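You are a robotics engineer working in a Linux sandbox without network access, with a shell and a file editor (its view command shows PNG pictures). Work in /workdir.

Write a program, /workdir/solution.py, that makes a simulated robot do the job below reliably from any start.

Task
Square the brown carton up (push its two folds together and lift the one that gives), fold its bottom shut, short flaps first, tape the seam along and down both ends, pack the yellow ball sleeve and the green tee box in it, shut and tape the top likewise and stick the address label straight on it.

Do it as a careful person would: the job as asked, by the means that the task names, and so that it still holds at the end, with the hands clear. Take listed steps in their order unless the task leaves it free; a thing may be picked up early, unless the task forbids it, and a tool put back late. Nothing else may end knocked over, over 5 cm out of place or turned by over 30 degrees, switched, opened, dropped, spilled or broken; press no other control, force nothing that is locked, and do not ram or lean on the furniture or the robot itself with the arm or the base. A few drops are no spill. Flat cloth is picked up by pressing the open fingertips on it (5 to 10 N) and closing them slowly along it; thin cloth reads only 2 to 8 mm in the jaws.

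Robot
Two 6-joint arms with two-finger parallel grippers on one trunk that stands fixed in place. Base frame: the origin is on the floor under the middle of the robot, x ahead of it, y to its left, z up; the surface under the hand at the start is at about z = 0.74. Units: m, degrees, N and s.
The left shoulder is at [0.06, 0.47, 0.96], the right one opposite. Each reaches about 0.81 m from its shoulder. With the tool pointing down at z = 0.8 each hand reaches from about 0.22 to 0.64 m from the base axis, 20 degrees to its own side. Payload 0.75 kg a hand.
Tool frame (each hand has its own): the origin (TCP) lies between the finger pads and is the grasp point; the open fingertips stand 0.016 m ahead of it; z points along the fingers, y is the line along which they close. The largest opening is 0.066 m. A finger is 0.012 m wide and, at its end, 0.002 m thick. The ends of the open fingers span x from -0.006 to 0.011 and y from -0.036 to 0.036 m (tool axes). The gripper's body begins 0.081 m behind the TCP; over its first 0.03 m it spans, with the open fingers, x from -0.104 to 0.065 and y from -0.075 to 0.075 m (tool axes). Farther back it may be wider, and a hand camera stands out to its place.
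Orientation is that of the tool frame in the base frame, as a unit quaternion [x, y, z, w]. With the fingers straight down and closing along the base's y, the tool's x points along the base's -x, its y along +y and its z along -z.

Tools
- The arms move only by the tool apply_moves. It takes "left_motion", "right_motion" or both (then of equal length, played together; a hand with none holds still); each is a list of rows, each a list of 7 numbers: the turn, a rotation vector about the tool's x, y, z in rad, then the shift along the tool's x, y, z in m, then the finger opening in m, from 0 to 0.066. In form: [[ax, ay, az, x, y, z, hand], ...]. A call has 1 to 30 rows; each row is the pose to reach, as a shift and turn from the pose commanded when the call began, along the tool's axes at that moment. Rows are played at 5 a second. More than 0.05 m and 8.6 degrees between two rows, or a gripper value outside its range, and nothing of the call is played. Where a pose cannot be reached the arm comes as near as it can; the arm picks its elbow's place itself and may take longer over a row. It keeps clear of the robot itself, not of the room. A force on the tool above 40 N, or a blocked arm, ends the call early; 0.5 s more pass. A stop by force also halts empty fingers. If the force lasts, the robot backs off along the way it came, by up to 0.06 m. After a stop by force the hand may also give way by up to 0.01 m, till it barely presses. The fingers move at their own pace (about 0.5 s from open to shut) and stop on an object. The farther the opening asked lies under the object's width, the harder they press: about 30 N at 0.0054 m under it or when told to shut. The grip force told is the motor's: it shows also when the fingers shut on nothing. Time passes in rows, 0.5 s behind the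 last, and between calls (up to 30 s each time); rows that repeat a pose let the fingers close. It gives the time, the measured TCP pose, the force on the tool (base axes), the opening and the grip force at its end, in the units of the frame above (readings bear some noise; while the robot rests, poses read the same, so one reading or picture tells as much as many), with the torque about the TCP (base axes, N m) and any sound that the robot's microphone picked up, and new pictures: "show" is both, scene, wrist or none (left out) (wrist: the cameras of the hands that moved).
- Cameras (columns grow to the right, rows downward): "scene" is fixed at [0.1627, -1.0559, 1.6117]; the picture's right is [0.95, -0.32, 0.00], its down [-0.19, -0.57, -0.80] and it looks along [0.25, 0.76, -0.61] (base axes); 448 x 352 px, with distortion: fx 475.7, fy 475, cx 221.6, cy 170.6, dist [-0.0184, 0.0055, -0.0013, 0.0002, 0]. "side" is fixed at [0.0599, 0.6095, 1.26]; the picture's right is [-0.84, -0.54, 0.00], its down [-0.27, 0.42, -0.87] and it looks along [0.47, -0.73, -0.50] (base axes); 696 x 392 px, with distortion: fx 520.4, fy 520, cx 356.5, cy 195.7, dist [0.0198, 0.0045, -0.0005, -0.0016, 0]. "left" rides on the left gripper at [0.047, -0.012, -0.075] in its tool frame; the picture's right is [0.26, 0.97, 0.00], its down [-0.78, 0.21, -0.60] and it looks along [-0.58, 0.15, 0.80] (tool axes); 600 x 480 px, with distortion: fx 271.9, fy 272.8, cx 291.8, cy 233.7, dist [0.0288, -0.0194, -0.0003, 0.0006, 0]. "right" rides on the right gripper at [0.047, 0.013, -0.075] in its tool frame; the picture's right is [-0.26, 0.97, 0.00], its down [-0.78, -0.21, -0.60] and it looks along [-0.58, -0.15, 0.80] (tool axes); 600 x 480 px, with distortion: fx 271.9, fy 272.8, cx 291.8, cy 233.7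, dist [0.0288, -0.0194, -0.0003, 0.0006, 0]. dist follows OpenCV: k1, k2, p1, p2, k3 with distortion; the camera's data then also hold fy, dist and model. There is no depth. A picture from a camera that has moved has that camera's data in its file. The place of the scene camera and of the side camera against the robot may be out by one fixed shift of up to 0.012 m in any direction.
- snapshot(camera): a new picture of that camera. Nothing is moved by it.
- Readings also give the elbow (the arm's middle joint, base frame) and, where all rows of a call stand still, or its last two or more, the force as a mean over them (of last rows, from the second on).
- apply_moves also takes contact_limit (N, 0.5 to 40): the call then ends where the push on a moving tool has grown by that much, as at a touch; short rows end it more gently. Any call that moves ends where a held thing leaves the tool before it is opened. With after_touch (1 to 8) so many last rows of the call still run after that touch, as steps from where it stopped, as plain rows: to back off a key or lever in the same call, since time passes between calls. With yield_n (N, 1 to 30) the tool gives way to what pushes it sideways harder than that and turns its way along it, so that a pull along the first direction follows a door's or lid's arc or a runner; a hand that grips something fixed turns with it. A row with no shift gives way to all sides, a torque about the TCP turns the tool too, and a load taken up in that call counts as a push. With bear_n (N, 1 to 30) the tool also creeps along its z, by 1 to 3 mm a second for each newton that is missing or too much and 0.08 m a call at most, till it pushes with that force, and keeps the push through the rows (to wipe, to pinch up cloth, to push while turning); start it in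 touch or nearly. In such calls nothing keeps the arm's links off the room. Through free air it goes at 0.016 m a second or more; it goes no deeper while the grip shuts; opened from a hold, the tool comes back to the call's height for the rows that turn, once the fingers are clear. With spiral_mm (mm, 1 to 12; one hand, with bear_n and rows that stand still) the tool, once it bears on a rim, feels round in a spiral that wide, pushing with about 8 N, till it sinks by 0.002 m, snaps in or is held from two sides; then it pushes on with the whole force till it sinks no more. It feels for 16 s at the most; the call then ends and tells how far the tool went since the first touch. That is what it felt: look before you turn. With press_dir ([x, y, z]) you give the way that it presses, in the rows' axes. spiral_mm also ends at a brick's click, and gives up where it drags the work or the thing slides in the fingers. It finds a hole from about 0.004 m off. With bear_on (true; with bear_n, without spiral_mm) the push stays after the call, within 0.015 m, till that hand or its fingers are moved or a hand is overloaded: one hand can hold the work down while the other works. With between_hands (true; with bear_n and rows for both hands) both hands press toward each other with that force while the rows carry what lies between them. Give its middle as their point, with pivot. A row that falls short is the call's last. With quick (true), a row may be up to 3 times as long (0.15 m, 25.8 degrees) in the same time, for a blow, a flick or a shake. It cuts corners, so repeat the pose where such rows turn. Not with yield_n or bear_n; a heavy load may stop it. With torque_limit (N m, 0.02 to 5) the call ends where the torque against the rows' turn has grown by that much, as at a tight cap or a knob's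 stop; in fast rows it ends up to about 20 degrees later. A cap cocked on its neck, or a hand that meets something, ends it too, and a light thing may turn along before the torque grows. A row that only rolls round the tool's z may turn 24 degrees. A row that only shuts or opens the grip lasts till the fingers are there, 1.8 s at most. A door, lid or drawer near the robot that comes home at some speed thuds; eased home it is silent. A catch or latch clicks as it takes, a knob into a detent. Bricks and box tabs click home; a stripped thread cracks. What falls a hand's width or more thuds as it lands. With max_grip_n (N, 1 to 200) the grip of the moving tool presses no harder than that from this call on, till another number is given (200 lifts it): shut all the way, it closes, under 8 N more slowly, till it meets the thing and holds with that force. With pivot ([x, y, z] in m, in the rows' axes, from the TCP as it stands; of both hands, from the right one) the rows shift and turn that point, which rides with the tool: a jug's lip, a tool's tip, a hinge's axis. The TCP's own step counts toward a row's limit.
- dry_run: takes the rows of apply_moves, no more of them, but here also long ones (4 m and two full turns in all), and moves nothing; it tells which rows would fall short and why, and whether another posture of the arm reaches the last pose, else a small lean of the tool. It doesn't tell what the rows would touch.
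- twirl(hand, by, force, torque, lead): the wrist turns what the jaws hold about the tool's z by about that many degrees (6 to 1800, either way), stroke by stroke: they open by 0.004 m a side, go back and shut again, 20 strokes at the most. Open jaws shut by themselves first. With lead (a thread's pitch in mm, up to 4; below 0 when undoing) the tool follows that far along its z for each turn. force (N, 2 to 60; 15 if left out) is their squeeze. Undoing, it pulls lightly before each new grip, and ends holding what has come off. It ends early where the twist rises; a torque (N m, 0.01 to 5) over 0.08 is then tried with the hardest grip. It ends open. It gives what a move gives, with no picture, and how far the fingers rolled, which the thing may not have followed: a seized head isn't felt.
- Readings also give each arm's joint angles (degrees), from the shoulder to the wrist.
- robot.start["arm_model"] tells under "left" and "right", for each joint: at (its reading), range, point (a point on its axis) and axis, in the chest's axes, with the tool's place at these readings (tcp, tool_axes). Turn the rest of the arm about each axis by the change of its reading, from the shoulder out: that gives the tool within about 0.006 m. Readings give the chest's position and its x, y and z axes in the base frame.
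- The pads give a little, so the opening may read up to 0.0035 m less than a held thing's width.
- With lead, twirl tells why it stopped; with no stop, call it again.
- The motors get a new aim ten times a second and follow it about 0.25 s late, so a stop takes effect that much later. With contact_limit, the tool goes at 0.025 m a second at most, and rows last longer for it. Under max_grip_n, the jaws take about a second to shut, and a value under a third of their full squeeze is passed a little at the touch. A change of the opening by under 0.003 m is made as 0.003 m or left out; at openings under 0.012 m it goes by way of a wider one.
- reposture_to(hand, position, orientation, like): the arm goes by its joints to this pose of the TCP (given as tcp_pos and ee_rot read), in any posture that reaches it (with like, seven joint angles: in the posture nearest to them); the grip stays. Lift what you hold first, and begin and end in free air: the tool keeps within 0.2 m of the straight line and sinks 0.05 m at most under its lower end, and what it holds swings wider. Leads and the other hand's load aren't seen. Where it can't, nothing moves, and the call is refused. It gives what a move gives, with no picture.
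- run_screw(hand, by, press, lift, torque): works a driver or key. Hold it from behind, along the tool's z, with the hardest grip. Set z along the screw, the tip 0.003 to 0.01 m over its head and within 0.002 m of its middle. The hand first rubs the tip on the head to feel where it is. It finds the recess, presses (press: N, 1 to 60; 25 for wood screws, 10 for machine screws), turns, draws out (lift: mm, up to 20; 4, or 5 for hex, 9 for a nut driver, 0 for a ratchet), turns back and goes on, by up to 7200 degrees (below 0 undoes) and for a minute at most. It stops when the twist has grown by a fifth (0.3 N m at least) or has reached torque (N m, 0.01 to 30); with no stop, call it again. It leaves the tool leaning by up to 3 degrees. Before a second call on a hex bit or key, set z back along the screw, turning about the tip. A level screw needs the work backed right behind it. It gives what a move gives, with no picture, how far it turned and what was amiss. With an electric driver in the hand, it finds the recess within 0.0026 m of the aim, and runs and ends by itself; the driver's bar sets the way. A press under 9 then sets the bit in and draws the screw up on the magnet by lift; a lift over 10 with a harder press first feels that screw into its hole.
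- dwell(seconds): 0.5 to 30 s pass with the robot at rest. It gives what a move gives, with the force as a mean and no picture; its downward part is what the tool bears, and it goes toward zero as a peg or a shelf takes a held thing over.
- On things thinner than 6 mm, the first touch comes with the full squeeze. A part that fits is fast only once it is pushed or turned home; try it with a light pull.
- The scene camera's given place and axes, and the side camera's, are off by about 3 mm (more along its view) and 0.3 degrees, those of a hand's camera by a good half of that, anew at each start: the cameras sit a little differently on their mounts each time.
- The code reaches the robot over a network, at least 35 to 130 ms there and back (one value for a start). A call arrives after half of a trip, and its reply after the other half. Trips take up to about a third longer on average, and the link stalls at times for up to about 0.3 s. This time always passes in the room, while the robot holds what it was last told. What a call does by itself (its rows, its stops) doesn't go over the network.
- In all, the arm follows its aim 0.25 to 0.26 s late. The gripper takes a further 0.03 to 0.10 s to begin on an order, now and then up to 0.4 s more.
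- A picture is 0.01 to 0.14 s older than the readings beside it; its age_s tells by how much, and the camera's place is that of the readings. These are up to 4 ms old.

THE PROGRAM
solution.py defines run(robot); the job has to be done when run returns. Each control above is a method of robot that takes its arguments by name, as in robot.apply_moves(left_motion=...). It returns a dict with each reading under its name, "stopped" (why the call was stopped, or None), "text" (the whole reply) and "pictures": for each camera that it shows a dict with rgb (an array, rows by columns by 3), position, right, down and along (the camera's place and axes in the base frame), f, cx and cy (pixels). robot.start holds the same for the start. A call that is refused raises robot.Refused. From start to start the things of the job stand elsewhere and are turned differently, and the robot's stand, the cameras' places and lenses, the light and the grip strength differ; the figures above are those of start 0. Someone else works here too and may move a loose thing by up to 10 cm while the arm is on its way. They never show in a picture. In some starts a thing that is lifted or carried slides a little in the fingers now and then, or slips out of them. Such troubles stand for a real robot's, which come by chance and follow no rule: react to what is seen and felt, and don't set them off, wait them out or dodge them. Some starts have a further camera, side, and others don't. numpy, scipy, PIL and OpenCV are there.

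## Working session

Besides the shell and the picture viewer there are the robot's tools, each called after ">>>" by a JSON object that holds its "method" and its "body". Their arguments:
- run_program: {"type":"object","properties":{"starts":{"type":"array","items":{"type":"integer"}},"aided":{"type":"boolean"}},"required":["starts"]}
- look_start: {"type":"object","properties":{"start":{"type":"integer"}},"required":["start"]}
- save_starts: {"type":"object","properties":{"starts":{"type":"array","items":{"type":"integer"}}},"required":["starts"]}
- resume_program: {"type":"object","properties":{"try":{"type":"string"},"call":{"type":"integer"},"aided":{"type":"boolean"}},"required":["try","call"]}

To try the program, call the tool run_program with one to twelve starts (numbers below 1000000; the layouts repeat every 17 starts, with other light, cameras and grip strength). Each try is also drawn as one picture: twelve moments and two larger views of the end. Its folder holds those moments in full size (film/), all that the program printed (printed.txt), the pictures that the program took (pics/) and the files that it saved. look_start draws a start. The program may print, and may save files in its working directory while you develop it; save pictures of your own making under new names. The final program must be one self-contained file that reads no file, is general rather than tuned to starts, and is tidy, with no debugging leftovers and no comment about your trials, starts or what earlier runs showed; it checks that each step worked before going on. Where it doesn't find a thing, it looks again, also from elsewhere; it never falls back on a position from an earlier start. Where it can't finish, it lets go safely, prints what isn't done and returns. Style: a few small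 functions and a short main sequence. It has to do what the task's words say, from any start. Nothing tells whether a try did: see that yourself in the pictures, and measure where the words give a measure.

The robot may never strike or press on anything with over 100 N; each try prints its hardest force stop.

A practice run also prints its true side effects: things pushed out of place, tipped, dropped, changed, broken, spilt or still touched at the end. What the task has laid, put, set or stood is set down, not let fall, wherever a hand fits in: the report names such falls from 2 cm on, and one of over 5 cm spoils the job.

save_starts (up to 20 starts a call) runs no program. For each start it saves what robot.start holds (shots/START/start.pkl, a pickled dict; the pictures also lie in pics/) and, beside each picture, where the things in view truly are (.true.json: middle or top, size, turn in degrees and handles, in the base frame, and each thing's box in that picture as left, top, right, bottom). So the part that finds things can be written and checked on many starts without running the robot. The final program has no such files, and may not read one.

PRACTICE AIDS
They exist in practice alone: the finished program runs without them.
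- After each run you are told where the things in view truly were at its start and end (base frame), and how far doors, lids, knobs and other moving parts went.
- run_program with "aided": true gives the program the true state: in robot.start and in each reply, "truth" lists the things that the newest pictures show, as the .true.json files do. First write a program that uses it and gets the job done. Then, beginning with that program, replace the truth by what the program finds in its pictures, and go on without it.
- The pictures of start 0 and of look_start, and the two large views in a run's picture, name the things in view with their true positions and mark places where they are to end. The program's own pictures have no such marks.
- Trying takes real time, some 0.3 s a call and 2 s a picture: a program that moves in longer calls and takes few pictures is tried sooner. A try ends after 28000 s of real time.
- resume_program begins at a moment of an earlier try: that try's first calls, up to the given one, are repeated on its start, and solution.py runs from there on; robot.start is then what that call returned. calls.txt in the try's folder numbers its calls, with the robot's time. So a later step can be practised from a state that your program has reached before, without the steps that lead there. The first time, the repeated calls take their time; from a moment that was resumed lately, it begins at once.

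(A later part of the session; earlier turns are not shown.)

>>> {"method": "run_program", "body": {"starts": [54,56,57,60,61,65,67], "aided": true}}

```text
start 54: the program ran to its end; ended at 629 s after 496 calls; force stops 0; side effects: mail carton is still touched; mail carton right is still touched; picture: runs/104_start54/film.png
truly, at the start (base frame, m): brown carton middle [0.513, -0.203, 0.742], turned -71.0 degrees; yellow ball sleeve middle [0.392, 0.049, 0.763], turned 103.0 degrees; brown carton inside top [0.471, -0.217, 0.818], turned -71.0 degrees; green tee box middle [0.508, 0.063, 0.755], turned 39.0 degrees; address label middle [0.613, 0.077, 0.815], turned -98.0 degrees; brown carton left bottom flap middle [0.423, -0.202, 0.748], turned to 0.0 degrees (shut 90.0, open 0.0); brown carton front bottom flap middle [0.429, -0.232, 0.742], turned to 0.0 degrees (shut 90.0, open 0.0); brown carton left wall middle [0.503, -0.174, 0.748], turned to 2.0 degrees (shut 90.0, open 0.0); brown carton back bottom flap middle [0.478, -0.373, 0.751], turned to 0.0 degrees (shut 90.0, open 0.0); brown carton back wall middle [0.562, -0.344, 0.751], turned to 178.0 degrees (shut 90.0, open 0.0); brown carton right bottom flap middle [0.492, -0.401, 0.744], turned to -0.0 degrees (shut 90.0, open 0.0); brown carton right wall middle [0.572, -0.373, 0.744], turned to 2.0 degrees (shut 90.0, open 0.0); brown carton left top flap middle [0.583, -0.146, 0.748], turned to 0.0 degrees (shut 90.0, open 0.0); brown carton front top flap middle [0.597, -0.173, 0.742], turned to 0.0 degrees (shut 90.0, open 0.0); brown carton back top flap middle [0.646, -0.315, 0.751], turned to 0.0 degrees (shut 90.0, open 0.0); brown carton right top flap middle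 [0.652, -0.345, 0.744], turned to -0.0 degrees (shut 90.0, open 0.0)
truly, at the end (base frame, m): brown carton middle [0.406, -0.041, 0.742], turned -65.0 degrees; yellow ball sleeve middle [0.489, 0.339, 0.763], turned -180.0 degrees; brown carton inside top [0.366, -0.06, 0.818], turned -65.0 degrees; green tee box middle [0.548, 0.248, 0.755], turned -180.0 degrees; address label middle [0.613, 0.077, 0.815], turned -98.0 degrees; brown carton left wall middle [0.393, -0.014, 0.748], turned to 2.0 degrees (shut 90.0, open 0.0); brown carton right wall middle [0.482, -0.205, 0.744], turned to 2.0 degrees (shut 90.0, open 0.0); brown carton back wall middle [0.469, -0.177, 0.751], turned to 178.0 degrees (shut 90.0, open 0.0); brown carton left top flap middle [0.471, 0.022, 0.748], turned to 0.3 degrees (shut 90.0, open 0.0); brown carton left bottom flap middle [0.316, -0.049, 0.748], turned to 0.3 degrees (shut 90.0, open 0.0); brown carton right bottom flap middle [0.405, -0.24, 0.744], turned to 0.1 degrees (shut 90.0, open 0.0); brown carton right top flap middle [0.559, -0.169, 0.745], turned to 0.4 degrees (shut 90.0, open 0.0); brown carton back bottom flap middle [0.388, -0.214, 0.751], turned to 0.3 degrees (shut 90.0, open 0.0); brown carton back top flap middle [0.55, -0.14, 0.751], turned to -0.1 degrees (shut 90.0, open 0.0); brown carton front top flap middle [0.487, -0.004, 0.742], turned to 0.1 degrees (shut 90.0, open 0.0); brown carton front bottom flap middle [0.325, -0.078, 0.742], turned to 0.0 degrees (shut 90.0, open 0.0)
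truly, parts that move: brown carton left bottom flap turns from 90 (shut) to 0 (open) degrees: 0 at the start, 0 to 0.3 on the way, 0.3 at the end; brown carton front bottom flap turns from 90 (shut) to 0 (open) degrees: 0 at the start, 0 to 0.2 on the way, 0 at the end; brown carton left wall turns from 90 (shut) to 0 (open) degrees: 2 at the start, 2 to 5.6 on the way, 2 at the end; brown carton back bottom flap turns from 90 (shut) to 0 (open) degrees: 0 at the start, 0 to 0.3 on the way, 0.3 at the end; brown carton back wall turns from 90 (shut) to 0 (open) degrees: 178 at the start, 174.4 to 178 on the way, 178 at the end; brown carton right bottom flap turns from 90 (shut) to 0 (open) degrees: -0 at the start, -0 to 0.3 on the way, 0.1 at the end; brown carton right wall turns from 90 (shut) to 0 (open) degrees: 2 at the start, 2 to 5.6 on the way, 2 at the end; brown carton left top flap turns from 90 (shut) to 0 (open) degrees: 0 at the start, 0 to 0.3 on the way, 0.3 at the end

start 56: the program ran to its end; ended at 1514 s after 1290 calls; force stops 0; side effects: none; picture: runs/104_start56/film.png
truly, at the start (base frame, m): brown carton middle [0.482, -0.173, 0.742], turned -90.0 degrees; yellow ball sleeve middle [0.285, 0.143, 0.763], turned -111.0 degrees; brown carton inside top [0.437, -0.173, 0.818], turned -90.0 degrees; green tee box middle [0.378, 0.068, 0.755], turned 93.0 degrees; address label middle [0.489, 0.018, 0.815], turned -87.0 degrees; label feeder middle [0.524, 0.019, 0.777], turned -87.0 degrees; brown carton back bottom flap middle [0.394, -0.323, 0.751], turned to 0.0 degrees (shut 90.0, open 0.0); brown carton front bottom flap middle [0.393, -0.174, 0.742], turned to 0.0 degrees (shut 90.0, open 0.0);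 brown carton left bottom flap middle [0.397, -0.143, 0.748], turned to 0.0 degrees (shut 90.0, open 0.0); brown carton right bottom flap middle [0.399, -0.354, 0.744], turned to -0.0 degrees (shut 90.0, open 0.0); brown carton back wall middle [0.483, -0.323, 0.751], turned to 178.0 degrees (shut 90.0, open 0.0); brown carton left wall middle [0.482, -0.143, 0.748], turned to 2.0 degrees (shut 90.0, open 0.0); brown carton right wall middle [0.483, -0.353, 0.744], turned to 2.0 degrees (shut 90.0, open 0.0); brown carton back top flap middle [0.572, -0.322, 0.751], turned to 0.0 degrees (shut 90.0, open 0.0); brown carton left top flap middle [0.567, -0.142, 0.748], turned to 0.0 degrees (shut 90.0, open 0.0); brown carton front top flap middle [0.571, -0.172, 0.742], turned to 0.0 degrees (shut 90.0, open 0.0)
truly, at the end (base frame, m): brown carton middle [0.433, -0.129, 0.792], turned -91.0 degrees; address label middle [0.318, -0.13, 0.845], turned -179.0 degrees; brown carton right top flap middle [0.355, -0.197, 0.839], turned to 90.0 degrees (shut 90.0, open 0.0); brown carton left top flap middle [0.357, -0.06, 0.837], turned to 93.4 degrees (shut 90.0, open 0.0); brown carton back top flap middle [0.317, -0.128, 0.843], turned to 90.3 degrees (shut 90.0, open 0.0); brown carton right wall middle [0.355, -0.235, 0.792], turned to 90.0 degrees (shut 90.0, open 0.0); brown carton left wall middle [0.357, -0.022, 0.792], turned to 90.0 degrees (shut 90.0, open 0.0); brown carton front top flap middle [0.395, -0.129, 0.843], turned to 90.2 degrees (shut 90.0, open 0.0); brown carton back wall middle [0.279, -0.128, 0.792], turned to 90.0 degrees (shut 90.0, open 0.0); brown carton back bottom flap middle [0.317, -0.128, 0.742], turned to 90.0 degrees (shut 90.0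, open 0.0); label feeder middle [0.524, 0.02, 0.777], turned -87.0 degrees; brown carton front bottom flap middle [0.395, -0.129, 0.742], turned to 90.0 degrees (shut 90.0, open 0.0)
truly, parts that move: brown carton back bottom flap turns from 90 (shut) to 0 (open) degrees: 0 at the start, -2.8 to 90.3 on the way, 90 at the end; brown carton front bottom flap turns from 90 (shut) to 0 (open) degrees: 0 at the start, -0.8 to 90.3 on the way, 90 at the end; brown carton left bottom flap turns from 90 (shut) to 0 (open) degrees: 0 at the start, -3.5 to 95.8 on the way, 89.7 at the end; brown carton right bottom flap turns from 90 (shut) to 0 (open) degrees: -0 at the start, -0.1 to 172 on the way, 89.7 at the end; brown carton back wall turns from 90 (shut) to 0 (open) degrees: 178 at the start, 45 to 178 on the way, 90 at the end; brown carton left wall turns from 90 (shut) to 0 (open) degrees: 2 at the start, 2 to 135 on the way, 90 at the end; brown carton right wall turns from 90 (shut) to 0 (open) degrees: 2 at the start, 2 to 135 on the way, 90 at the end; brown carton back top flap turns from 90 (shut) to 0 (open) degrees: 0 at the start, -6.8 to 90.3 on the way, 90.3 at the end

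start 57: the program ran to its end; ended at 836 s after 719 calls; force stops 0; side effects: mail carton back bottom is still touched; mail carton front bottom is still touched; picture: runs/104_start57/film.png
truly, at the start (base frame, m): brown carton middle [0.478, -0.213, 0.742], turned -112.0 degrees; yellow ball sleeve middle [0.314, 0.039, 0.763], turned -45.0 degrees; brown carton inside top [0.437, -0.196, 0.818], turned -112.0 degrees; green tee box middle [0.459, 0.028, 0.755], turned 68.0 degrees; address label middle [0.562, -0.001, 0.815], turned -99.0 degrees; brown carton back bottom flap middle [0.339, -0.318, 0.751], turned to 0.0 degrees (shut 90.0, open 0.0); brown carton front bottom flap middle [0.396, -0.179, 0.742], turned to 0.0 degrees (shut 90.0, open 0.0); brown carton right bottom flap middle [0.332, -0.348, 0.744], turned to -0.0 degrees (shut 90.0, open 0.0); brown carton left bottom flap middle [0.41, -0.153, 0.748], turned to 0.0 degrees (shut 90.0, open 0.0); brown carton back wall middle [0.422, -0.352, 0.751], turned to 178.0 degrees (shut 90.0, open 0.0); brown carton right wall middle [0.41, -0.38, 0.744], turned to 2.0 degrees (shut 90.0, open 0.0); brown carton left wall middle [0.489, -0.185, 0.748], turned to 2.0 degrees (shut 90.0, open 0.0); brown carton back top flap middle [0.504, -0.385, 0.751], turned to 0.0 degrees (shut 90.0, open 0.0); brown carton right top flap middle [0.489, -0.411, 0.744], turned to -0.0 degrees (shut 90.0, open 0.0); brown carton front top flap middle [0.56, -0.246, 0.742], turned to 0.0 degrees (shut 90.0, open 0.0); brown carton left top flap middle [0.568, -0.217, 0.748], turned to 0.0 degrees (shut 90.0, open 0.0)
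truly, at the end (base frame, m): brown carton middle [0.309, -0.091, 0.866], turned -90.0 degrees; yellow ball sleeve middle [0.495, 0.314, 0.763], turned 0.0 degrees; green tee box middle [0.523, 0.226, 0.755], turned 179.0 degrees; address label middle [0.562, -0.001, 0.815], turned -99.0 degrees; brown carton left bottom flap middle [0.386, -0.021, 0.914], turned to 89.2 degrees (shut 90.0, open 0.0); brown carton back bottom flap middle [0.425, -0.089, 0.923], turned to 81.3 degrees (shut 90.0, open 0.0); brown carton left wall middle [0.385, 0.017, 0.866], turned to 90.3 degrees (shut 90.0, open 0.0); brown carton front bottom flap middle [0.347, -0.09, 0.922], turned to 82.8 degrees (shut 90.0, open 0.0); brown carton back wall middle [0.463, -0.089, 0.866], turned to 89.7 degrees (shut 90.0, open 0.0); brown carton right bottom flap middle [0.386, -0.158, 0.913], turned to 90.6 degrees (shut 90.0, open 0.0); red tape gun middle [0.332, -0.613, 0.767], turned 146.0 degrees; brown carton left top flap middle [0.385, 0.017, 0.782], turned to 0.1 degrees (shut 90.0, open 0.0); brown carton back top flap middle [0.462, -0.089, 0.778], turned to 0.8 degrees (shut 90.0, open 0.0); brown carton right wall middle [0.387, -0.197, 0.866], turned to 90.3 degrees (shut 90.0, open 0.0); brown carton front top flap middle [0.309, -0.091, 0.778], turned to 0.4 degrees (shut 90.0, open 0.0); brown carton right top flap middle [0.387, -0.197, 0.782], turned to -0.4 degrees (shut 90.0, open 0.0)
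truly, parts that move: brown carton back bottom flap turns from 90 (shut) to 0 (open) degrees: 0 at the start, -2 to 90.3 on the way, 81.3 at the end; brown carton front bottom flap turns from 90 (shut) to 0 (open) degrees: 0 at the start, -1 to 90.3 on the way, 82.8 at the end; brown carton right bottom flap turns from 90 (shut) to 0 (open) degrees: -0 at the start, -0 to 172 on the way, 90.6 at the end; brown carton left bottom flap turns from 90 (shut) to 0 (open) degrees: 0 at the start, -5.1 to 100 on the way, 89.2 at the end; brown carton back wall turns from 90 (shut) to 0 (open) degrees: 178 at the start, 45.4 to 178 on the way, 89.7 at the end; brown carton right wall turns from 90 (shut) to 0 (open) degrees: 2 at the start, 2 to 134.6 on the way, 90.3 at the end; brown carton left wall turns from 90 (shut) to 0 (open) degrees: 2 at the start, 2 to 134.6 on the way, 90.3 at the end; brown carton back top flap turns from 90 (shut) to 0 (open) degrees: 0 at the start, 0 to 1.1 on the way, 0.8 at the end

start 60: the program ran to its end; ended at 1425 s after 1148 calls; force stops 0; side effects: mail carton back top is still touched; mail carton front top is still touched; picture: runs/104_start60/film.png
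truly, at the start (base frame, m): brown carton middle [0.431, -0.163, 0.742], turned -44.0 degrees; yellow ball sleeve middle [0.385, 0.072, 0.763], turned 43.0 degrees; brown carton inside top [0.4, -0.196, 0.818], turned -44.0 degrees; green tee box middle [0.45, 0.198, 0.755], turned -152.0 degrees; address label middle [0.536, 0.065, 0.815], turned -113.0 degrees; brown carton front bottom flap middle [0.369, -0.228, 0.742], turned to 0.0 degrees (shut 90.0, open 0.0); brown carton left bottom flap middle [0.35, -0.204, 0.748], turned to 0.0 degrees (shut 90.0, open 0.0); brown carton back bottom flap middle [0.478, -0.331, 0.751], turned to 0.0 degrees (shut 90.0, open 0.0); brown carton left wall middle [0.409, -0.143, 0.748], turned to 2.0 degrees (shut 90.0, open 0.0); brown carton right bottom flap middle [0.503, -0.349, 0.744], turned to -0.0 degrees (shut 90.0, open 0.0); brown carton back wall middle [0.539, -0.267, 0.751], turned to 178.0 degrees (shut 90.0, open 0.0); brown carton left top flap middle [0.467, -0.081, 0.748], turned to 0.0 degrees (shut 90.0, open 0.0); brown carton front top flap middle [0.492, -0.099, 0.742], turned to 0.0 degrees (shut 90.0, open 0.0); red tape gun middle [0.469, -0.508, 0.769], turned 18.0 degrees; brown carton back top flap middle [0.6, -0.202, 0.751], turned to 0.0 degrees (shut 90.0, open 0.0); label feeder middle [0.568, 0.051, 0.777], turned -113.0 degrees
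truly, at the end (base frame, m): brown carton middle [0.445, -0.052, 0.793], turned -91.0 degrees; address label middle [0.536, 0.065, 0.815], turned -113.0 degrees; brown carton left top flap middle [0.37, 0.018, 0.838], turned to 91.3 degrees (shut 90.0, open 0.0); brown carton left wall middle [0.371, 0.056, 0.792], turned to 90.0 degrees (shut 90.0, open 0.0); brown carton back top flap middle [0.329, -0.049, 0.843], turned to 90.2 degrees (shut 90.0, open 0.0); brown carton front top flap middle [0.407, -0.051, 0.843], turned to 90.2 degrees (shut 90.0, open 0.0); brown carton back wall middle [0.291, -0.048, 0.792], turned to 90.0 degrees (shut 90.0, open 0.0); brown carton back bottom flap middle [0.329, -0.049, 0.742], turned to 90.0 degrees (shut 90.0, open 0.0); brown carton front bottom flap middle [0.407, -0.051, 0.742], turned to 89.9 degrees (shut 90.0, open 0.0); brown carton right top flap middle [0.367, -0.119, 0.839], turned to 89.9 degrees (shut 90.0, open 0.0); brown carton right wall middle [0.365, -0.157, 0.792], turned to 90.0 degrees (shut 90.0, open 0.0); label feeder middle [0.568, 0.051, 0.777], turned -113.0 degrees
truly, parts that move: brown carton front bottom flap turns from 90 (shut) to 0 (open) degrees: 0 at the start, -0.7 to 90.3 on the way, 89.9 at the end; brown carton left bottom flap turns from 90 (shut) to 0 (open) degrees: 0 at the start, -7.2 to 100.1 on the way, 89.7 at the end; brown carton back bottom flap turns from 90 (shut) to 0 (open) degrees: 0 at the start, -2.9 to 90.3 on the way, 90 at the end; brown carton left wall turns from 90 (shut) to 0 (open) degrees: 2 at the start, 2 to 135 on the way, 90 at the end; brown carton right bottom flap turns from 90 (shut) to 0 (open) degrees: -0 at the start, -0 to 172 on the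 way, 89.7 at the end; brown carton back wall turns from 90 (shut) to 0 (open) degrees: 178 at the start, 45 to 178 on the way, 90 at the end; brown carton left top flap turns from 90 (shut) to 0 (open) degrees: 0 at the start, 0 to 172 on the way, 91.3 at the end; brown carton front top flap turns from 90 (shut) to 0 (open) degrees: 0 at the start, -5 to 90.3 on the way, 90.2 at the end

start 61: the program ran to its end; ended at 1562 s after 1256 calls; force stops 0; side effects: none; picture: runs/104_start61/film.png
truly, at the start (base frame, m): brown carton middle [0.44, -0.148, 0.742], turned -81.0 degrees; yellow ball sleeve middle [0.368, 0.134, 0.763], turned 90.0 degrees; brown carton inside top [0.396, -0.155, 0.818], turned -81.0 degrees; green tee box middle [0.479, 0.145, 0.755], turned 175.0 degrees; address label middle [0.586, 0.138, 0.815], turned -73.0 degrees; brown carton left bottom flap middle [0.352, -0.131, 0.748], turned to 0.0 degrees (shut 90.0, open 0.0); brown carton front bottom flap middle [0.353, -0.162, 0.742], turned to 0.0 degrees (shut 90.0, open 0.0); brown carton left wall middle [0.436, -0.118, 0.748], turned to 2.0 degrees (shut 90.0, open 0.0); brown carton back bottom flap middle [0.376, -0.31, 0.751], turned to 0.0 degrees (shut 90.0, open 0.0); brown carton back wall middle [0.463, -0.296, 0.751], turned to 178.0 degrees (shut 90.0, open 0.0); brown carton right bottom flap middle [0.384, -0.339, 0.744], turned to -0.0 degrees (shut 90.0, open 0.0); brown carton left top flap middle [0.52, -0.105, 0.748], turned to 0.0 degrees (shut 90.0, open 0.0); brown carton front top flap middle [0.528, -0.134, 0.742], turned to 0.0 degrees (shut 90.0, open 0.0); brown carton right wall middle [0.468, -0.326, 0.744], turned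 to 2.0 degrees (shut 90.0, open 0.0); label feeder middle [0.62, 0.148, 0.777], turned -73.0 degrees; brown carton back top flap middle [0.551, -0.282, 0.751], turned to 0.0 degrees (shut 90.0, open 0.0)
truly, at the end (base frame, m): brown carton middle [0.489, -0.042, 0.792], turned -90.0 degrees; address label middle [0.375, -0.044, 0.845], turned -179.0 degrees; brown carton right top flap middle [0.413, -0.11, 0.839], turned to 90.0 degrees (shut 90.0, open 0.0); brown carton left top flap middle [0.412, 0.027, 0.836], turned to 94.9 degrees (shut 90.0, open 0.0); brown carton back top flap middle [0.374, -0.041, 0.843], turned to 90.3 degrees (shut 90.0, open 0.0); brown carton right wall middle [0.412, -0.148, 0.792], turned to 90.1 degrees (shut 90.0, open 0.0); brown carton left wall middle [0.412, 0.065, 0.792], turned to 90.1 degrees (shut 90.0, open 0.0); brown carton front top flap middle [0.451, -0.042, 0.843], turned to 90.2 degrees (shut 90.0, open 0.0); brown carton back wall middle [0.336, -0.041, 0.792], turned to 89.9 degrees (shut 90.0, open 0.0); brown carton back bottom flap middle [0.374, -0.041, 0.742], turned to 90.0 degrees (shut 90.0, open 0.0); brown carton front bottom flap middle [0.451, -0.042, 0.742], turned to 90.0 degrees (shut 90.0, open 0.0); label feeder middle [0.62, 0.148, 0.777], turned -73.0 degrees
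truly, parts that move: brown carton left bottom flap turns from 90 (shut) to 0 (open) degrees: 0 at the start, -6.8 to 100.3 on the way, 89.7 at the end; brown carton front bottom flap turns from 90 (shut) to 0 (open) degrees: 0 at the start, 0 to 90.3 on the way, 90 at the end; brown carton left wall turns from 90 (shut) to 0 (open) degrees: 2 at the start, 2 to 133.8 on the way, 90.1 at the end; brown carton back bottom flap turns from 90 (shut) to 0 (open) degrees: 0 at the start, -2.5 to 90.3 on the way, 90 at the end; brown carton back wall turns from 90 (shut) to 0 (open) degrees: 178 at the start, 46.2 to 178 on the way, 89.9 at the end; brown carton right bottom flap turns from 90 (shut) to 0 (open) degrees: -0 at the start, -0 to 172 on the way, 89.7 at the end; brown carton left top flap turns from 90 (shut) to 0 (open) degrees: 0 at the start, 0 to 172 on the way, 94.9 at the end; brown carton front top flap turns from 90 (shut) to 0 (open) degrees: 0 at the start, -5.6 to 90.3 on the way, 90.2 at the end

start 65: the program ran to its end; ended at 876 s after 738 calls; force stops 0; side effects: none; picture: runs/104_start65/film.png
truly, at the start (base frame, m): brown carton middle [0.502, -0.132, 0.742], turned -110.0 degrees; yellow ball sleeve middle [0.363, 0.241, 0.763], turned 85.0 degrees; brown carton inside top [0.46, -0.117, 0.818], turned -110.0 degrees; green tee box middle [0.47, 0.051, 0.755], turned -20.0 degrees; address label middle [0.628, 0.082, 0.815], turned -66.0 degrees; brown carton front bottom flap middle [0.419, -0.102, 0.742], turned to 0.0 degrees (shut 90.0, open 0.0); brown carton left bottom flap middle [0.432, -0.075, 0.748], turned to 0.0 degrees (shut 90.0, open 0.0); brown carton back bottom flap middle [0.368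, -0.244, 0.751], turned to 0.0 degrees (shut 90.0, open 0.0); brown carton right bottom flap middle [0.362, -0.273, 0.744], turned to -0.0 degrees (shut 90.0, open 0.0); brown carton left wall middle [0.512, -0.104, 0.748], turned to 2.0 degrees (shut 90.0, open 0.0); brown carton back wall middle [0.452, -0.274, 0.751], turned to 178.0 degrees (shut 90.0, open 0.0); brown carton right wall middle [0.441, -0.302, 0.744], turned to 2.0 degrees (shut 90.0, open 0.0); brown carton left top flap middle [0.592, -0.133, 0.748], turned to 0.0 degrees (shut 90.0, open 0.0); brown carton front top flap middle [0.586, -0.162, 0.742], turned to 0.0 degrees (shut 90.0, open 0.0); brown carton back top flap middle [0.535, -0.303, 0.751], turned to 0.0 degrees (shut 90.0, open 0.0); brown carton right top flap middle [0.521, -0.331, 0.744], turned to -0.0 degrees (shut 90.0, open 0.0)
truly, at the end (base frame, m): brown carton middle [0.487, -0.027, 0.866], turned 91.0 degrees; yellow ball sleeve middle [0.485, 0.405, 0.763], turned -180.0 degrees; brown carton inside top [0.41, -0.029, 0.911], turned 91.0 degrees; green tee box middle [0.545, 0.316, 0.755], turned 0.0 degrees; address label middle [0.628, 0.082, 0.815], turned -66.0 degrees; brown carton right bottom flap middle [0.41, 0.039, 0.911], turned to 94.0 degrees (shut 90.0, open 0.0); brown carton right wall middle [0.409, 0.077, 0.866], turned to 90.7 degrees (shut 90.0, open 0.0); brown carton front bottom flap middle [0.449, -0.028, 0.917], turned to 90.3 degrees (shut 90.0, open 0.0); brown carton back bottom flap middle [0.372, -0.031, 0.917], turned to 90.3 degrees (shut 90.0, open 0.0); brown carton back wall middle [0.333, -0.032, 0.866], turned to 89.3 degrees (shut 90.0, open 0.0); brown carton left bottom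 flap middle [0.411, -0.098, 0.913], turned to 90.0 degrees (shut 90.0, open 0.0); brown carton right top flap middle [0.409, 0.077, 0.782], turned to 0.0 degrees (shut 90.0, open 0.0); red tape gun middle [0.438, -0.476, 0.789], turned 89.0 degrees; brown carton back top flap middle [0.334, -0.032, 0.778], turned to 1.2 degrees (shut 90.0, open 0.0); brown carton front top flap middle [0.487, -0.027, 0.778], turned to 0.5 degrees (shut 90.0, open 0.0); brown carton left wall middle [0.412, -0.136, 0.866], turned to 90.7 degrees (shut 90.0, open 0.0)
truly, parts that move: brown carton front bottom flap turns from 90 (shut) to 0 (open) degrees: 0 at the start, -0.2 to 90.3 on the way, 90.3 at the end; brown carton left bottom flap turns from 90 (shut) to 0 (open) degrees: 0 at the start, -3.7 to 100.4 on the way, 90 at the end; brown carton back bottom flap turns from 90 (shut) to 0 (open) degrees: 0 at the start, -2.8 to 90.3 on the way, 90.3 at the end; brown carton right bottom flap turns from 90 (shut) to 0 (open) degrees: -0 at the start, -0 to 172 on the way, 94 at the end; brown carton left wall turns from 90 (shut) to 0 (open) degrees: 2 at the start, 2 to 135 on the way, 90.7 at the end; brown carton back wall turns from 90 (shut) to 0 (open) degrees: 178 at the start, 45 to 178 on the way, 89.3 at the end; brown carton right wall turns from 90 (shut) to 0 (open) degrees: 2 at the start, 2 to 135 on the way, 90.7 at the end; brown carton left top flap turns from 90 (shut) to 0 (open) degrees: 0 at the start, 0 to 8.2 on the way, 0.6 at the end

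start 67: the program ran to its end; ended at 1558 s after 1238 calls; force stops 0; side effects: none; picture: runs/104_start67/film.png
truly, at the start (base frame, m): brown carton middle [0.383, -0.335, 0.742], turned -61.0 degrees; yellow ball sleeve middle [0.389, 0.079, 0.763], turned -120.0 degrees; brown carton inside top [0.344, -0.357, 0.818], turned -61.0 degrees; green tee box middle [0.513, -0.139, 0.755], turned 81.0 degrees; address label middle [0.604, -0.1, 0.815], turned -81.0 degrees; brown carton left bottom flap middle [0.294, -0.35, 0.748], turned to 0.0 degrees (shut 90.0, open 0.0); brown carton front bottom flap middle [0.305, -0.378, 0.742], turned to 0.0 degrees (shut 90.0, open 0.0); brown carton left wall middle [0.369, -0.309, 0.748], turned to 2.0 degrees (shut 90.0, open 0.0); brown carton back bottom flap middle [0.378, -0.509, 0.751], turned to 0.0 degrees (shut 90.0, open 0.0); brown carton back wall middle [0.456, -0.466, 0.751], turned to 178.0 degrees (shut 90.0, open 0.0); brown carton left top flap middle [0.443, -0.268, 0.748], turned to 0.0 degrees (shut 90.0, open 0.0); brown carton front top flap middle [0.461, -0.292, 0.742], turned to 0.0 degrees (shut 90.0, open 0.0); brown carton right bottom flap middle [0.396, -0.534, 0.744], turned to -0.0 degrees (shut 90.0, open 0.0); brown carton right wall middle [0.47, -0.493, 0.744], turned to 2.0 degrees (shut 90.0, open 0.0); brown carton back top flap middle [0.533, -0.424, 0.751], turned to 0.0 degrees (shut 90.0, open 0.0); brown carton right top flap middle [0.545, -0.452, 0.744], turned to -0.0 degrees (shut 90.0, open 0.0)
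truly, at the end (base frame, m): brown carton middle [0.479, -0.031, 0.792], turned -82.0 degrees; address label middle [0.365, -0.042, 0.845], turned 8.0 degrees; brown carton left top flap middle [0.392, 0.026, 0.837], turned to 93.2 degrees (shut 90.0, open 0.0); brown carton right top flap middle [0.413, -0.11, 0.839], turned to 90.0 degrees (shut 90.0, open 0.0); brown carton back top flap middle [0.364, -0.047, 0.843], turned to 90.3 degrees (shut 90.0, open 0.0); brown carton left wall middle [0.387, 0.064, 0.792], turned to 90.0 degrees (shut 90.0, open 0.0); brown carton right wall middle [0.418, -0.147, 0.792], turned to 90.0 degrees (shut 90.0, open 0.0); brown carton front top flap middle [0.441, -0.036, 0.843], turned to 90.3 degrees (shut 90.0, open 0.0); brown carton back wall middle [0.327, -0.053, 0.792], turned to 90.0 degrees (shut 90.0, open 0.0); brown carton back bottom flap middle [0.364, -0.047, 0.742], turned to 90.0 degrees (shut 90.0, open 0.0); brown carton front bottom flap middle [0.441, -0.036, 0.742], turned to 90.0 degrees (shut 90.0, open 0.0); label feeder middle [0.639, -0.094, 0.777], turned -81.0 degrees
truly, parts that move: brown carton left bottom flap turns from 90 (shut) to 0 (open) degrees: 0 at the start, -1.5 to 101.9 on the way, 89.7 at the end; brown carton front bottom flap turns from 90 (shut) to 0 (open) degrees: 0 at the start, 0 to 90.3 on the way, 90 at the end; brown carton left wall turns from 90 (shut) to 0 (open) degrees: 2 at the start, 2 to 134.6 on the way, 90 at the end; brown carton back bottom flap turns from 90 (shut) to 0 (open) degrees: 0 at the start, -2.5 to 90.3 on the way, 90 at the end; brown carton back wall turns from 90 (shut) to 0 (open) degrees: 178 at the start, 45.4 to 178 on the way, 90 at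 the end; brown carton left top flap turns from 90 (shut) to 0 (open) degrees: 0 at the start, 0 to 172 on the way, 93.2 at the end; brown carton front top flap turns from 90 (shut) to 0 (open) degrees: 0 at the start, -4.8 to 90.3 on the way, 90.3 at the end; brown carton right bottom flap turns from 90 (shut) to 0 (open) degrees: -0 at the start, -0.1 to 172 on the way, 89.7 at the end
```

```bash
cd /workdir && ./sm.sh 104 2>&1 | cut -c1-200
```

```text
--- 104_start54
== 4 square carton #167 t=263 cpu=85
 #244 STOP push/together stopped in row 1 (right hand): the arm was blocked (hand on something outside); the commanded pose is now the
Beginning a step anew, as a move ended early (stopped in row 1 (right hand): the arm was blocked (hand on something outside); the commanded pose is now the measured one).
 #300 LOST square/overbend carton [0.33, 0.1, 0.32, 0.21] sc ri le si err [1 3 0] -1 w2
Beginning a step anew, as the carton is not to be seen.
 #311 see carton 0.41 0.41 0.99 d=213 [0 -1 0] [0 1 -1] [447 -104] 116 sk 2 err [2 0 0] 0 w2
 #338 STOP push/together stopped in row 3 (right hand): the arm was blocked; the commanded pose is now the measured one
Beginning a step anew, as a move ended early (stopped in row 3 (right hand): the arm was blocked; the commanded pose is now the measured one).
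 #376 STOP push/together stopped in row 1 (right hand): the arm was blocked (hand on something outside); the commanded pose is now the
Beginning a step anew, as a move ended early (stopped in row 1 (right hand): the arm was blocked (hand on something outside); the commanded pose is now the measured one).
 #414 STOP push/together stopped in row 1 (right hand): the arm was blocked (hand on something outside); the commanded pose is now the
Beginning a step anew, as a move ended early (stopped in row 1 (right hand): the arm was blocked (hand on something outside); the commanded pose is now the measured one).
 #454 STOP push/together stopped in row 5 (right hand): the arm was blocked; the commanded pose is now the measured one
Beginning a step anew, as a move ended early (stopped in row 5 (right hand): the arm was blocked; the commanded pose is now the measured one).
 #492 STOP push/together stopped in row 2 (right hand): the arm was blocked (hand on something outside); the commanded pose is now the
FAILED #492 <run_path>.Failed: a move ended early (stopped in row 2 (right hand): the arm was blocked (hand on something outside); the commanded pose is now the measured 

end w2
--- 104_start56
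== 4 square carton #153 t=230 cpu=76
 #350 see square carton 0.94 d=40 [1 0 1] [-1 1 1] [358 -209] 92 sk 81 err [-2 1 0] -1 w80
== 7 shut_right carton #370 t=470 cpu=98
 #419 STOP shut_right/pinch_short stopped in row 2 (right hand): the held thing left the tool; the commanded pose is now the measured one
== 15 flip carton #713 t=867 cpu=142
 #772 shows flip/taped 0.43
== 18 pack ball sleeve #788 t=951 cpu=148
 l fill/pack cost 2.97 [-50] [60 20 77 -8 51 9]
== 21 shut_right carton #856 t=1020 cpu=153
 #891 STOP shut_right/pinch_short stopped in row 2 (right hand): the held thing left the tool; the commanded pose is now the measured one
== 23 shut_long carton #946 t=1146 cpu=160
 #971 press l shut_long/press_flaps [0 0 10] [ 0. -1. 4.]
== 31 peel label feeder #1207 t=1428 cpu=192
 #1217 see label_carton/peel label feeder 0.94 d=1 [1 1 0] [0 0 0] [486 18] 2 err [-3 0 0] -1 tilt 0
== 33 lay carton #1242 t=1469 cpu=195
 #1249 see label_carton/lay carton 0.88 d=2 [-1 0 0] [0 1 1] [354 -126] 89 sk 90 err [-3 4 2] 0 w90 b - - 90 90 t 93 90 90 90
 #1256 see label_carton/lay label 1.0 0.96 d=4 [0 1 -1] [-1 0 0] [313 -121] -92 err [-4 0 2] -1 tilt 31 err [-3 4 2] 0 w90 b - - 90 90 t 93 90 90 90
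 #1285 see label_carton label 0.98 d=5 [0 0 0] [0 0 2] [315 -130] -90 err [-3 0 2] -1 tilt 0 err [-4 2 2] 0 w90 b - - 90 90 t 93 90 90 90
DONE #1285 t=1512 cpu=198
end w90 b - - 90 90 t 93 90 90 90
--- 104_start57
== 3 park tee box #127 t=204 cpu=71
 l park/pick cost 1.79 [-0.5, 45.0, 180.0, 0.02] [ 33 51 67 47 61 -107]
 #138 STOP park/pick stopped in row 5 (left hand): the held thing left the tool; the commanded pose is now the measured one
Beginning a step anew, as a move ended early (stopped in row 5 (left hand): the held thing left the tool; the commanded pose is now the measured one).
 l park/pick cost 1.79 [-0.5, 45.0, 180.0, 0.02] [ 33 51 67 47 61 -107]
== 11 tape_strip tape gun #489 t=625 cpu=105
 #505 travel/repose heard: thud
 #509 see tape_strip/roll_up carton 0.0 0.0 0.02 0.02 0.0 0.0 0.0 0.01 0.0 0.0 0.0 0.0 0.6 0.6 0.6 0.6 d=6 [1 -1 0] [0 0 0] [382 -91] 91 sk 90 err [-3 -1 0] 1 w90 b 90 91
Beginning a step anew, as the gun has turned in the fingers.
 #510 STOP put_down/travel stopped (right hand): the held thing left the tool; the commanded pose is now the measured one
 #518 LOST tape tape gun [0.0, 0.43, 0.0, 0.43] sc ri le si
 #525 LOST tape tape gun [0.0, 0.18, 0.26, 0.16] sc ri le si
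 #532 LOST tape tape gun [0.0, 0.45, 0.52, 0.26] sc ri le si
 #538 LOST tape tape gun [0.03, 0.25, 0.21, 0.22] sc ri le si
 #545 LOST tape tape gun [0.0, 0.22, 0.23, 0.0] sc ri le si
 #552 LOST tape tape gun [0.0, 0.47, 0.4, 0.48] sc ri le si
 #558 LOST tape tape gun [0.0, 0.17, 0.1, 0.2] sc ri le si
 #564 LOST tape tape gun [0.01, 0.21, 0.34, 0.28] ri le si
 #569 see tape tape gun 0.0 0.05 0.93 d=504 [0 0 0] [0 0 0] [306 -647] 145 err [-26 -34 2] -1 tilt 176
 #576 LOST take_gun/fetch_gun tape gun [0.35, 0.35, 0.35, 0.35] ri si err [-26 -34 2] -1 tilt 176
Beginning a step anew, as the tape gun is not to be seen.
 #583 LOST tape tape gun [0.31, 0.3, 0.3, 0.3] ri si err [-26 -34 2] -1 tilt 176
 #587 LOST tape tape gun [0.22, 0.38, 0.2, 0.36] ri si err [-26 -34 2] -1 tilt 176
 #591 LOST tape tape gun [0.27, 0.25, 0.27, 0.27] ri si err [-26 -34 2] -1 tilt 176
 #595 see tape tape gun 0.18 0.24 0.7 0.25 d=483 [0 0 0] [0 0 0] [488 -733] -34
 #602 LOST tape_strip/take_gun tape gun [0.54, 0.0, 0.0, 0.03] ri le err [156 -120 2] 0 tilt 176
Beginning a step anew, as the tape gun is not to be seen.
 #610 LOST tape tape gun [0.3, 0.16, 0.29, 0.0] ri le si err [156 -120 2] 0 tilt 176
 #615 LOST tape tape gun [0.39, 0.38, 0.29, 0.29] ri le si err [156 -120 2] 0 tilt 176
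 #620 LOST tape tape gun [0.29, 0.45, 0.45, 0.4] ri le si err [156 -120 2] 0 tilt 176
 #625 LOST tape tape gun [0.0, 0.1, 0.29, 0.0] sc ri le err [218 -37 2] 0 tilt 176
 #630 see tape tape gun 0.21 0.19 0.58 0.65 d=164 [0 0 0] [0 0 0] [490 -734] -34 err [158 -121 2] 0 tilt 176
 #637 LOST tape_strip/take_gun tape gun [0.49, 0.0, 0.0, 0.0] ri le si err [158 -121 2] 0 tilt 176
Beginning a step anew, as the tape gun is not to be seen.
 #645 LOST tape tape gun [0.29, 0.55, 0.05, 0.04] ri le si err [158 -121 2] 0 tilt 176
 #649 see tape tape gun 0.44 0.59 0.5 0.59 d=517 [0 0 0] [0 0 0] [305 -649] 145 err [-27 -36 2] -1 tilt 176
 #656 LOST take_gun/fetch_gun tape gun [0.35, 0.0, 0.0, 0.34] ri si err [-27 -36 2] -1 tilt 176
Beginning a step anew, as the tape gun is not to be seen.
 #663 LOST tape tape gun [0.31, 0.0, 0.3, 0.3] ri si err [-27 -36 2] -1 tilt 176
 #667 LOST tape tape gun [0.22, 0.31, 0.32, 0.29] ri si err [-27 -36 2] -1 tilt 176
 #671 LOST tape tape gun [0.27, 0.23, 0.2, 0.28] ri si err [-27 -36 2] -1 tilt 176
 #675 see tape tape gun 0.19 0.62 0.19 0.24 d=485 [0 0 0] [0 0 0] [488 -737] -36
 #683 LOST tape_strip/take_gun tape gun [0.49, 0.0, 0.0, 0.0] ri le si err [156 -124 2] -2 tilt 176
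Beginning a step anew, as the tape gun is not to be seen.
 #691 LOST tape tape gun [0.28, 0.06, 0.09, 0.08] ri le si err [156 -124 2] -2 tilt 176
 #696 LOST tape tape gun [0.39, 0.4, 0.25, 0.36] ri le si err [156 -124 2] -2 tilt 176
 #701 LOST tape tape gun [0.27, 0.43, 0.45, 0.28] ri le si err [156 -124 2] -2 tilt 176
 #706 see tape tape gun 0.0 0.93 d=519 [0 0 0] [0 0 0] [305 -646] 145 err [-27 -33 2] -1 tilt 176
 #713 LOST take_gun/fetch_gun tape gun [0.35, 0.0, 0.0, 0.0] ri si err [-27 -33 2] -1 tilt 176
FAILED #713 <run_path>.Failed: the tape gun is not to be seen

end w90 b 89 91 83 81
--- 104_start60
== 7 shut_right carton #280 t=394 cpu=88
 #329 STOP shut_right/pinch_short stopped in row 3 (right hand): the held thing left the tool; the commanded pose is now the measured one
 #330 STOP shut_right/pinch_short stopped in row 2 (right hand): the held thing left the tool; the commanded pose is now the measured one
== 9 shut_long carton #387 t=540 cpu=100
 #415 press l shut_long/press_flaps [0 0 9] [-1. 0. 5.]
== 15 flip carton #625 t=822 cpu=139
 #682 shows flip/taped 0.17
== 18 pack ball sleeve #698 t=909 cpu=147
 l fill/pack cost 2.88 [-50] [54 23 73 0 52 9]
== 19 pack tee box #732 t=945 cpu=149
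 #740 see pack/pick tee box 0.67 0.0 0.0 0.0 d=1 [0 0 2] [0 0 0] [488 400] 180 err [-1 3 0] 0 tilt 0
== 28 tape_strip tape gun #1033 t=1312 cpu=185
 #1072 travel/repose heard: thud
 #1072 STOP put_down/travel stopped (right hand): the held thing left the tool; the commanded pose is now the measured one
Beginning a step anew, as the right arm was stopped on its way.
 #1079 LOST tape tape gun [0.0, 0.31, 0.02, 0.02] ri le si err [-51 180 2] 71 tilt 174
 #1083 LOST tape tape gun [0.0, 0.32, 0.31, 0.32] ri si err [-52 179 2] 71 tilt 175
 #1088 LOST tape tape gun [0.02, 0.31, 0.31, 0.31] sc ri si err [-51 178 2] 71 tilt 176
 #1092 LOST tape tape gun [0.0, 0.0, 0.5, 0.27] ri si err [-30 274 2] 71 tilt 176
 #1097 LOST tape tape gun [0.02, 0.36, 0.32, 0.35] ri le si err [-32 22 2] 71 tilt 175
 #1103 LOST tape tape gun [0.0, 0.4, 0.23, 0.5] sc ri le si
 #1108 LOST tape tape gun [0.0, 0.45, 0.42, 0.44] ri le si
 #1115 LOST tape tape gun [0.01, 0.53, 0.0, 0.0] sc ri le si
 #1121 LOST tape tape gun [0.22, 0.0, 0.0, 0.0] sc ri le si
 #1127 LOST tape tape gun [0.0, 0.0, 0.0, 0.0] sc ri si
 #1133 LOST tape tape gun [0.02, 0.0, 0.53, 0.13] sc ri si
 #1138 LOST tape tape gun [0.0, 0.0, 0.0, 0.0] sc ri si
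 #1143 LOST tape tape gun [0.0, 0.0, 0.0, 0.0] sc ri si
FAILED #1143 <run_path>.Failed: the tape gun is lost

end w90 b - - 90 90 t 91 90 90 90
--- 104_start61
== 9 shut_long carton #401 t=561 cpu=107
 #427 press l shut_long/press_flaps [0 0 9] [ 1. -1. 5.]
== 14 tape_strip tape gun #582 t=770 cpu=135
Beginning a step anew, as the gun has turned in the fingers.
== 15 flip carton #677 t=885 cpu=143
 #735 shows flip/taped 0.09
== 18 pack ball sleeve #751 t=972 cpu=149
 l fill/pack cost 2.38 [-50] [50 29 63 2 57 6]
== 21 shut_right carton #815 t=1045 cpu=153
 #848 STOP shut_right/pinch_short stopped in row 2 (right hand): the held thing left the tool; the commanded pose is now the measured one
== 31 peel label feeder #1159 t=1462 cpu=191
 #1169 see label_carton/peel label feeder 0.98 d=1 [1 1 0] [0 0 0] [587 137] 17 err [1 -1 0] 0 tilt 0
== 33 lay carton #1200 t=1514 cpu=194
 #1207 see label_carton/lay carton 0.94 d=2 [-1 0 0] [0 0 1] [415 -42] 90 sk 89 err [2 0 2] 0 w90 b - - 90 90 t 95 90 90 90
 #1214 see label_carton/lay label 0.96 0.98 d=6 [0 0 1] [0 1 1] [375 -42] -91 err [1 0 1] -1 tilt 31 err [2 1 2] 0 w90 b - - 90 90 t 95 90 90 90
 #1244 see label_carton label 1.0 d=5 [0 0 0] [0 0 0] [377 -45] -89 err [2 -1 2] 0 tilt 0 err [1 0 2] 0 w90 b - - 90 90 t 95 90 90 90
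DONE #1244 t=1560 cpu=197
end w90 b - - 90 90 t 95 90 90 90
--- 104_start65
== 5 stand_up carton #256 t=352 cpu=93
 r stand_up/carry cost 1.75 [22, -35, 1] [ 89 22 122 -94 63 65]
== 7 shut_right carton #274 t=378 cpu=94
 #322 STOP shut_right/pinch_short stopped in row 3 (right hand): the held thing left the tool; the commanded pose is now the measured one
 #323 STOP shut_right/pinch_short stopped in row 2 (right hand): the held thing left the tool; the commanded pose is now the measured one
== 14 tape_strip tape gun #567 t=717 cpu=129
Beginning a step anew, as the gun has turned in the fingers.
 #620 travel/repose heard: thud
 #620 STOP roll_up/travel stopped (right hand): the held thing left the tool; the commanded pose is now the measured one
Beginning a step anew, as the right arm was stopped on its way.
 #628 LOST tape tape gun [0.0, 0.0, 0.1, 0.1] sc ri le si err [-25 230 -20] -65 tilt 90
 #634 LOST tape tape gun [0.0, 0.51, 0.51, 0.51] sc ri le si
 #641 see tape tape gun 0.0 0.42 0.57 0.37 d=337 [0 0 0] [0 0 0] [460 -469] 74
 #649 LOST tape_strip/take_gun tape gun [0.3, 0.19, 0.29, 0.2] sc ri le si err [22 7 -20] -15 tilt 90
Beginning a step anew, as the tape gun is not to be seen.
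 #656 LOST tape tape gun [0.32, 0.19, 0.34, 0.36] ri le si err [22 7 -20] -15 tilt 90
 #661 see tape tape gun 0.55 0.56 0.55 0.57 d=13 [0 0 0] [0 0 0] [454 -477] 72
 #669 LOST tape_strip/take_gun tape gun [0.23, 0.26, 0.2, 0.24] sc ri le si err [16 -1 -20] -17 tilt 90
Beginning a step anew, as the tape gun is not to be seen.
 #676 LOST tape tape gun [0.3, 0.33, 0.28, 0.33] ri le si err [16 -1 -20] -17 tilt 90
 #681 see tape tape gun 0.57 0.57 0.54 0.53 d=3 [0 0 0] [0 0 0] [454 -478] 71
 #689 LOST tape_strip/take_gun tape gun [0.21, 0.18, 0.26, 0.26] sc ri le si err [16 -2 -20] -18 tilt 90
Beginning a step anew, as the tape gun is not to be seen.
 #696 LOST tape tape gun [0.31, 0.35, 0.35, 0.29] ri le si err [16 -2 -20] -18 tilt 90
 #701 see tape tape gun 0.62 0.54 0.55 0.57 d=1 [0 0 0] [0 0 0] [454 -478] 71
 #709 LOST tape_strip/take_gun tape gun [0.23, 0.28, 0.18, 0.29] sc ri le si err [16 -2 -20] -18 tilt 90
Beginning a step anew, as the tape gun is not to be seen.
 #716 LOST tape tape gun [0.3, 0.37, 0.32, 0.34] ri le si err [16 -2 -20] -18 tilt 90
 #721 see tape tape gun 0.58 0.59 0.56 0.57 d=2 [0 0 0] [0 0 0] [453 -477] 72
 #729 LOST tape_strip/take_gun tape gun [0.23, 0.27, 0.22, 0.26] sc ri le si err [15 -1 -20] -17 tilt 90
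FAILED #729 <run_path>.Failed: the tape gun is not to be seen

end w91 b 90 94 90 90
--- 104_start67
== 7 shut_right carton #327 t=457 cpu=99
 #374 STOP shut_right/pinch_short stopped in row 2 (right hand): the held thing left the tool; the commanded pose is now the measured one
== 15 flip carton #670 t=880 cpu=139
 #726 shows flip/taped 0.11
== 19 pack tee box #778 t=1006 cpu=147
 l pack/pick cost 2.32 [1, 20, 0] [ 34 48 62 -12 56 42]
== 21 shut_right carton #811 t=1045 cpu=149
 #843 STOP shut_right/pinch_short stopped in row 3 (right hand): the held thing left the tool; the commanded pose is now the measured one
== 31 peel label feeder #1152 t=1467 cpu=188
 #1159 see label_carton/peel label feeder 0.85 d=3 [0 0 0] [1 0 0] [605 -99] 9 err [1 1 0] 0 tilt 0
== 33 lay carton #1187 t=1512 cpu=191
 #1193 see label_carton/lay carton 0.9 d=3 [0 1 1] [0 0 0] [405 -38] 99 sk 91 err [2 1 2] 0 w90 b - - 90 90 t 93 90 90 90
 #1200 see label_carton/lay label 0.87 0.93 d=7 [0 -1 1] [0 0 0] [367 -44] 99 err [2 2 1] 1 tilt 32 err [2 1 2] 0 w90 b - - 90 90 t 93 90 90 90
 #1229 see label_carton label 0.97 d=2 [0 0 1] [0 1 0] [368 -43] 98 err [3 -1 2] 0 tilt 0 err [2 1 2] 0 w90 b - - 90 90 t 93 90 90 90
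DONE #1229 t=1556 cpu=194
end w90 b - - 90 90 t 93 90 90 90
```

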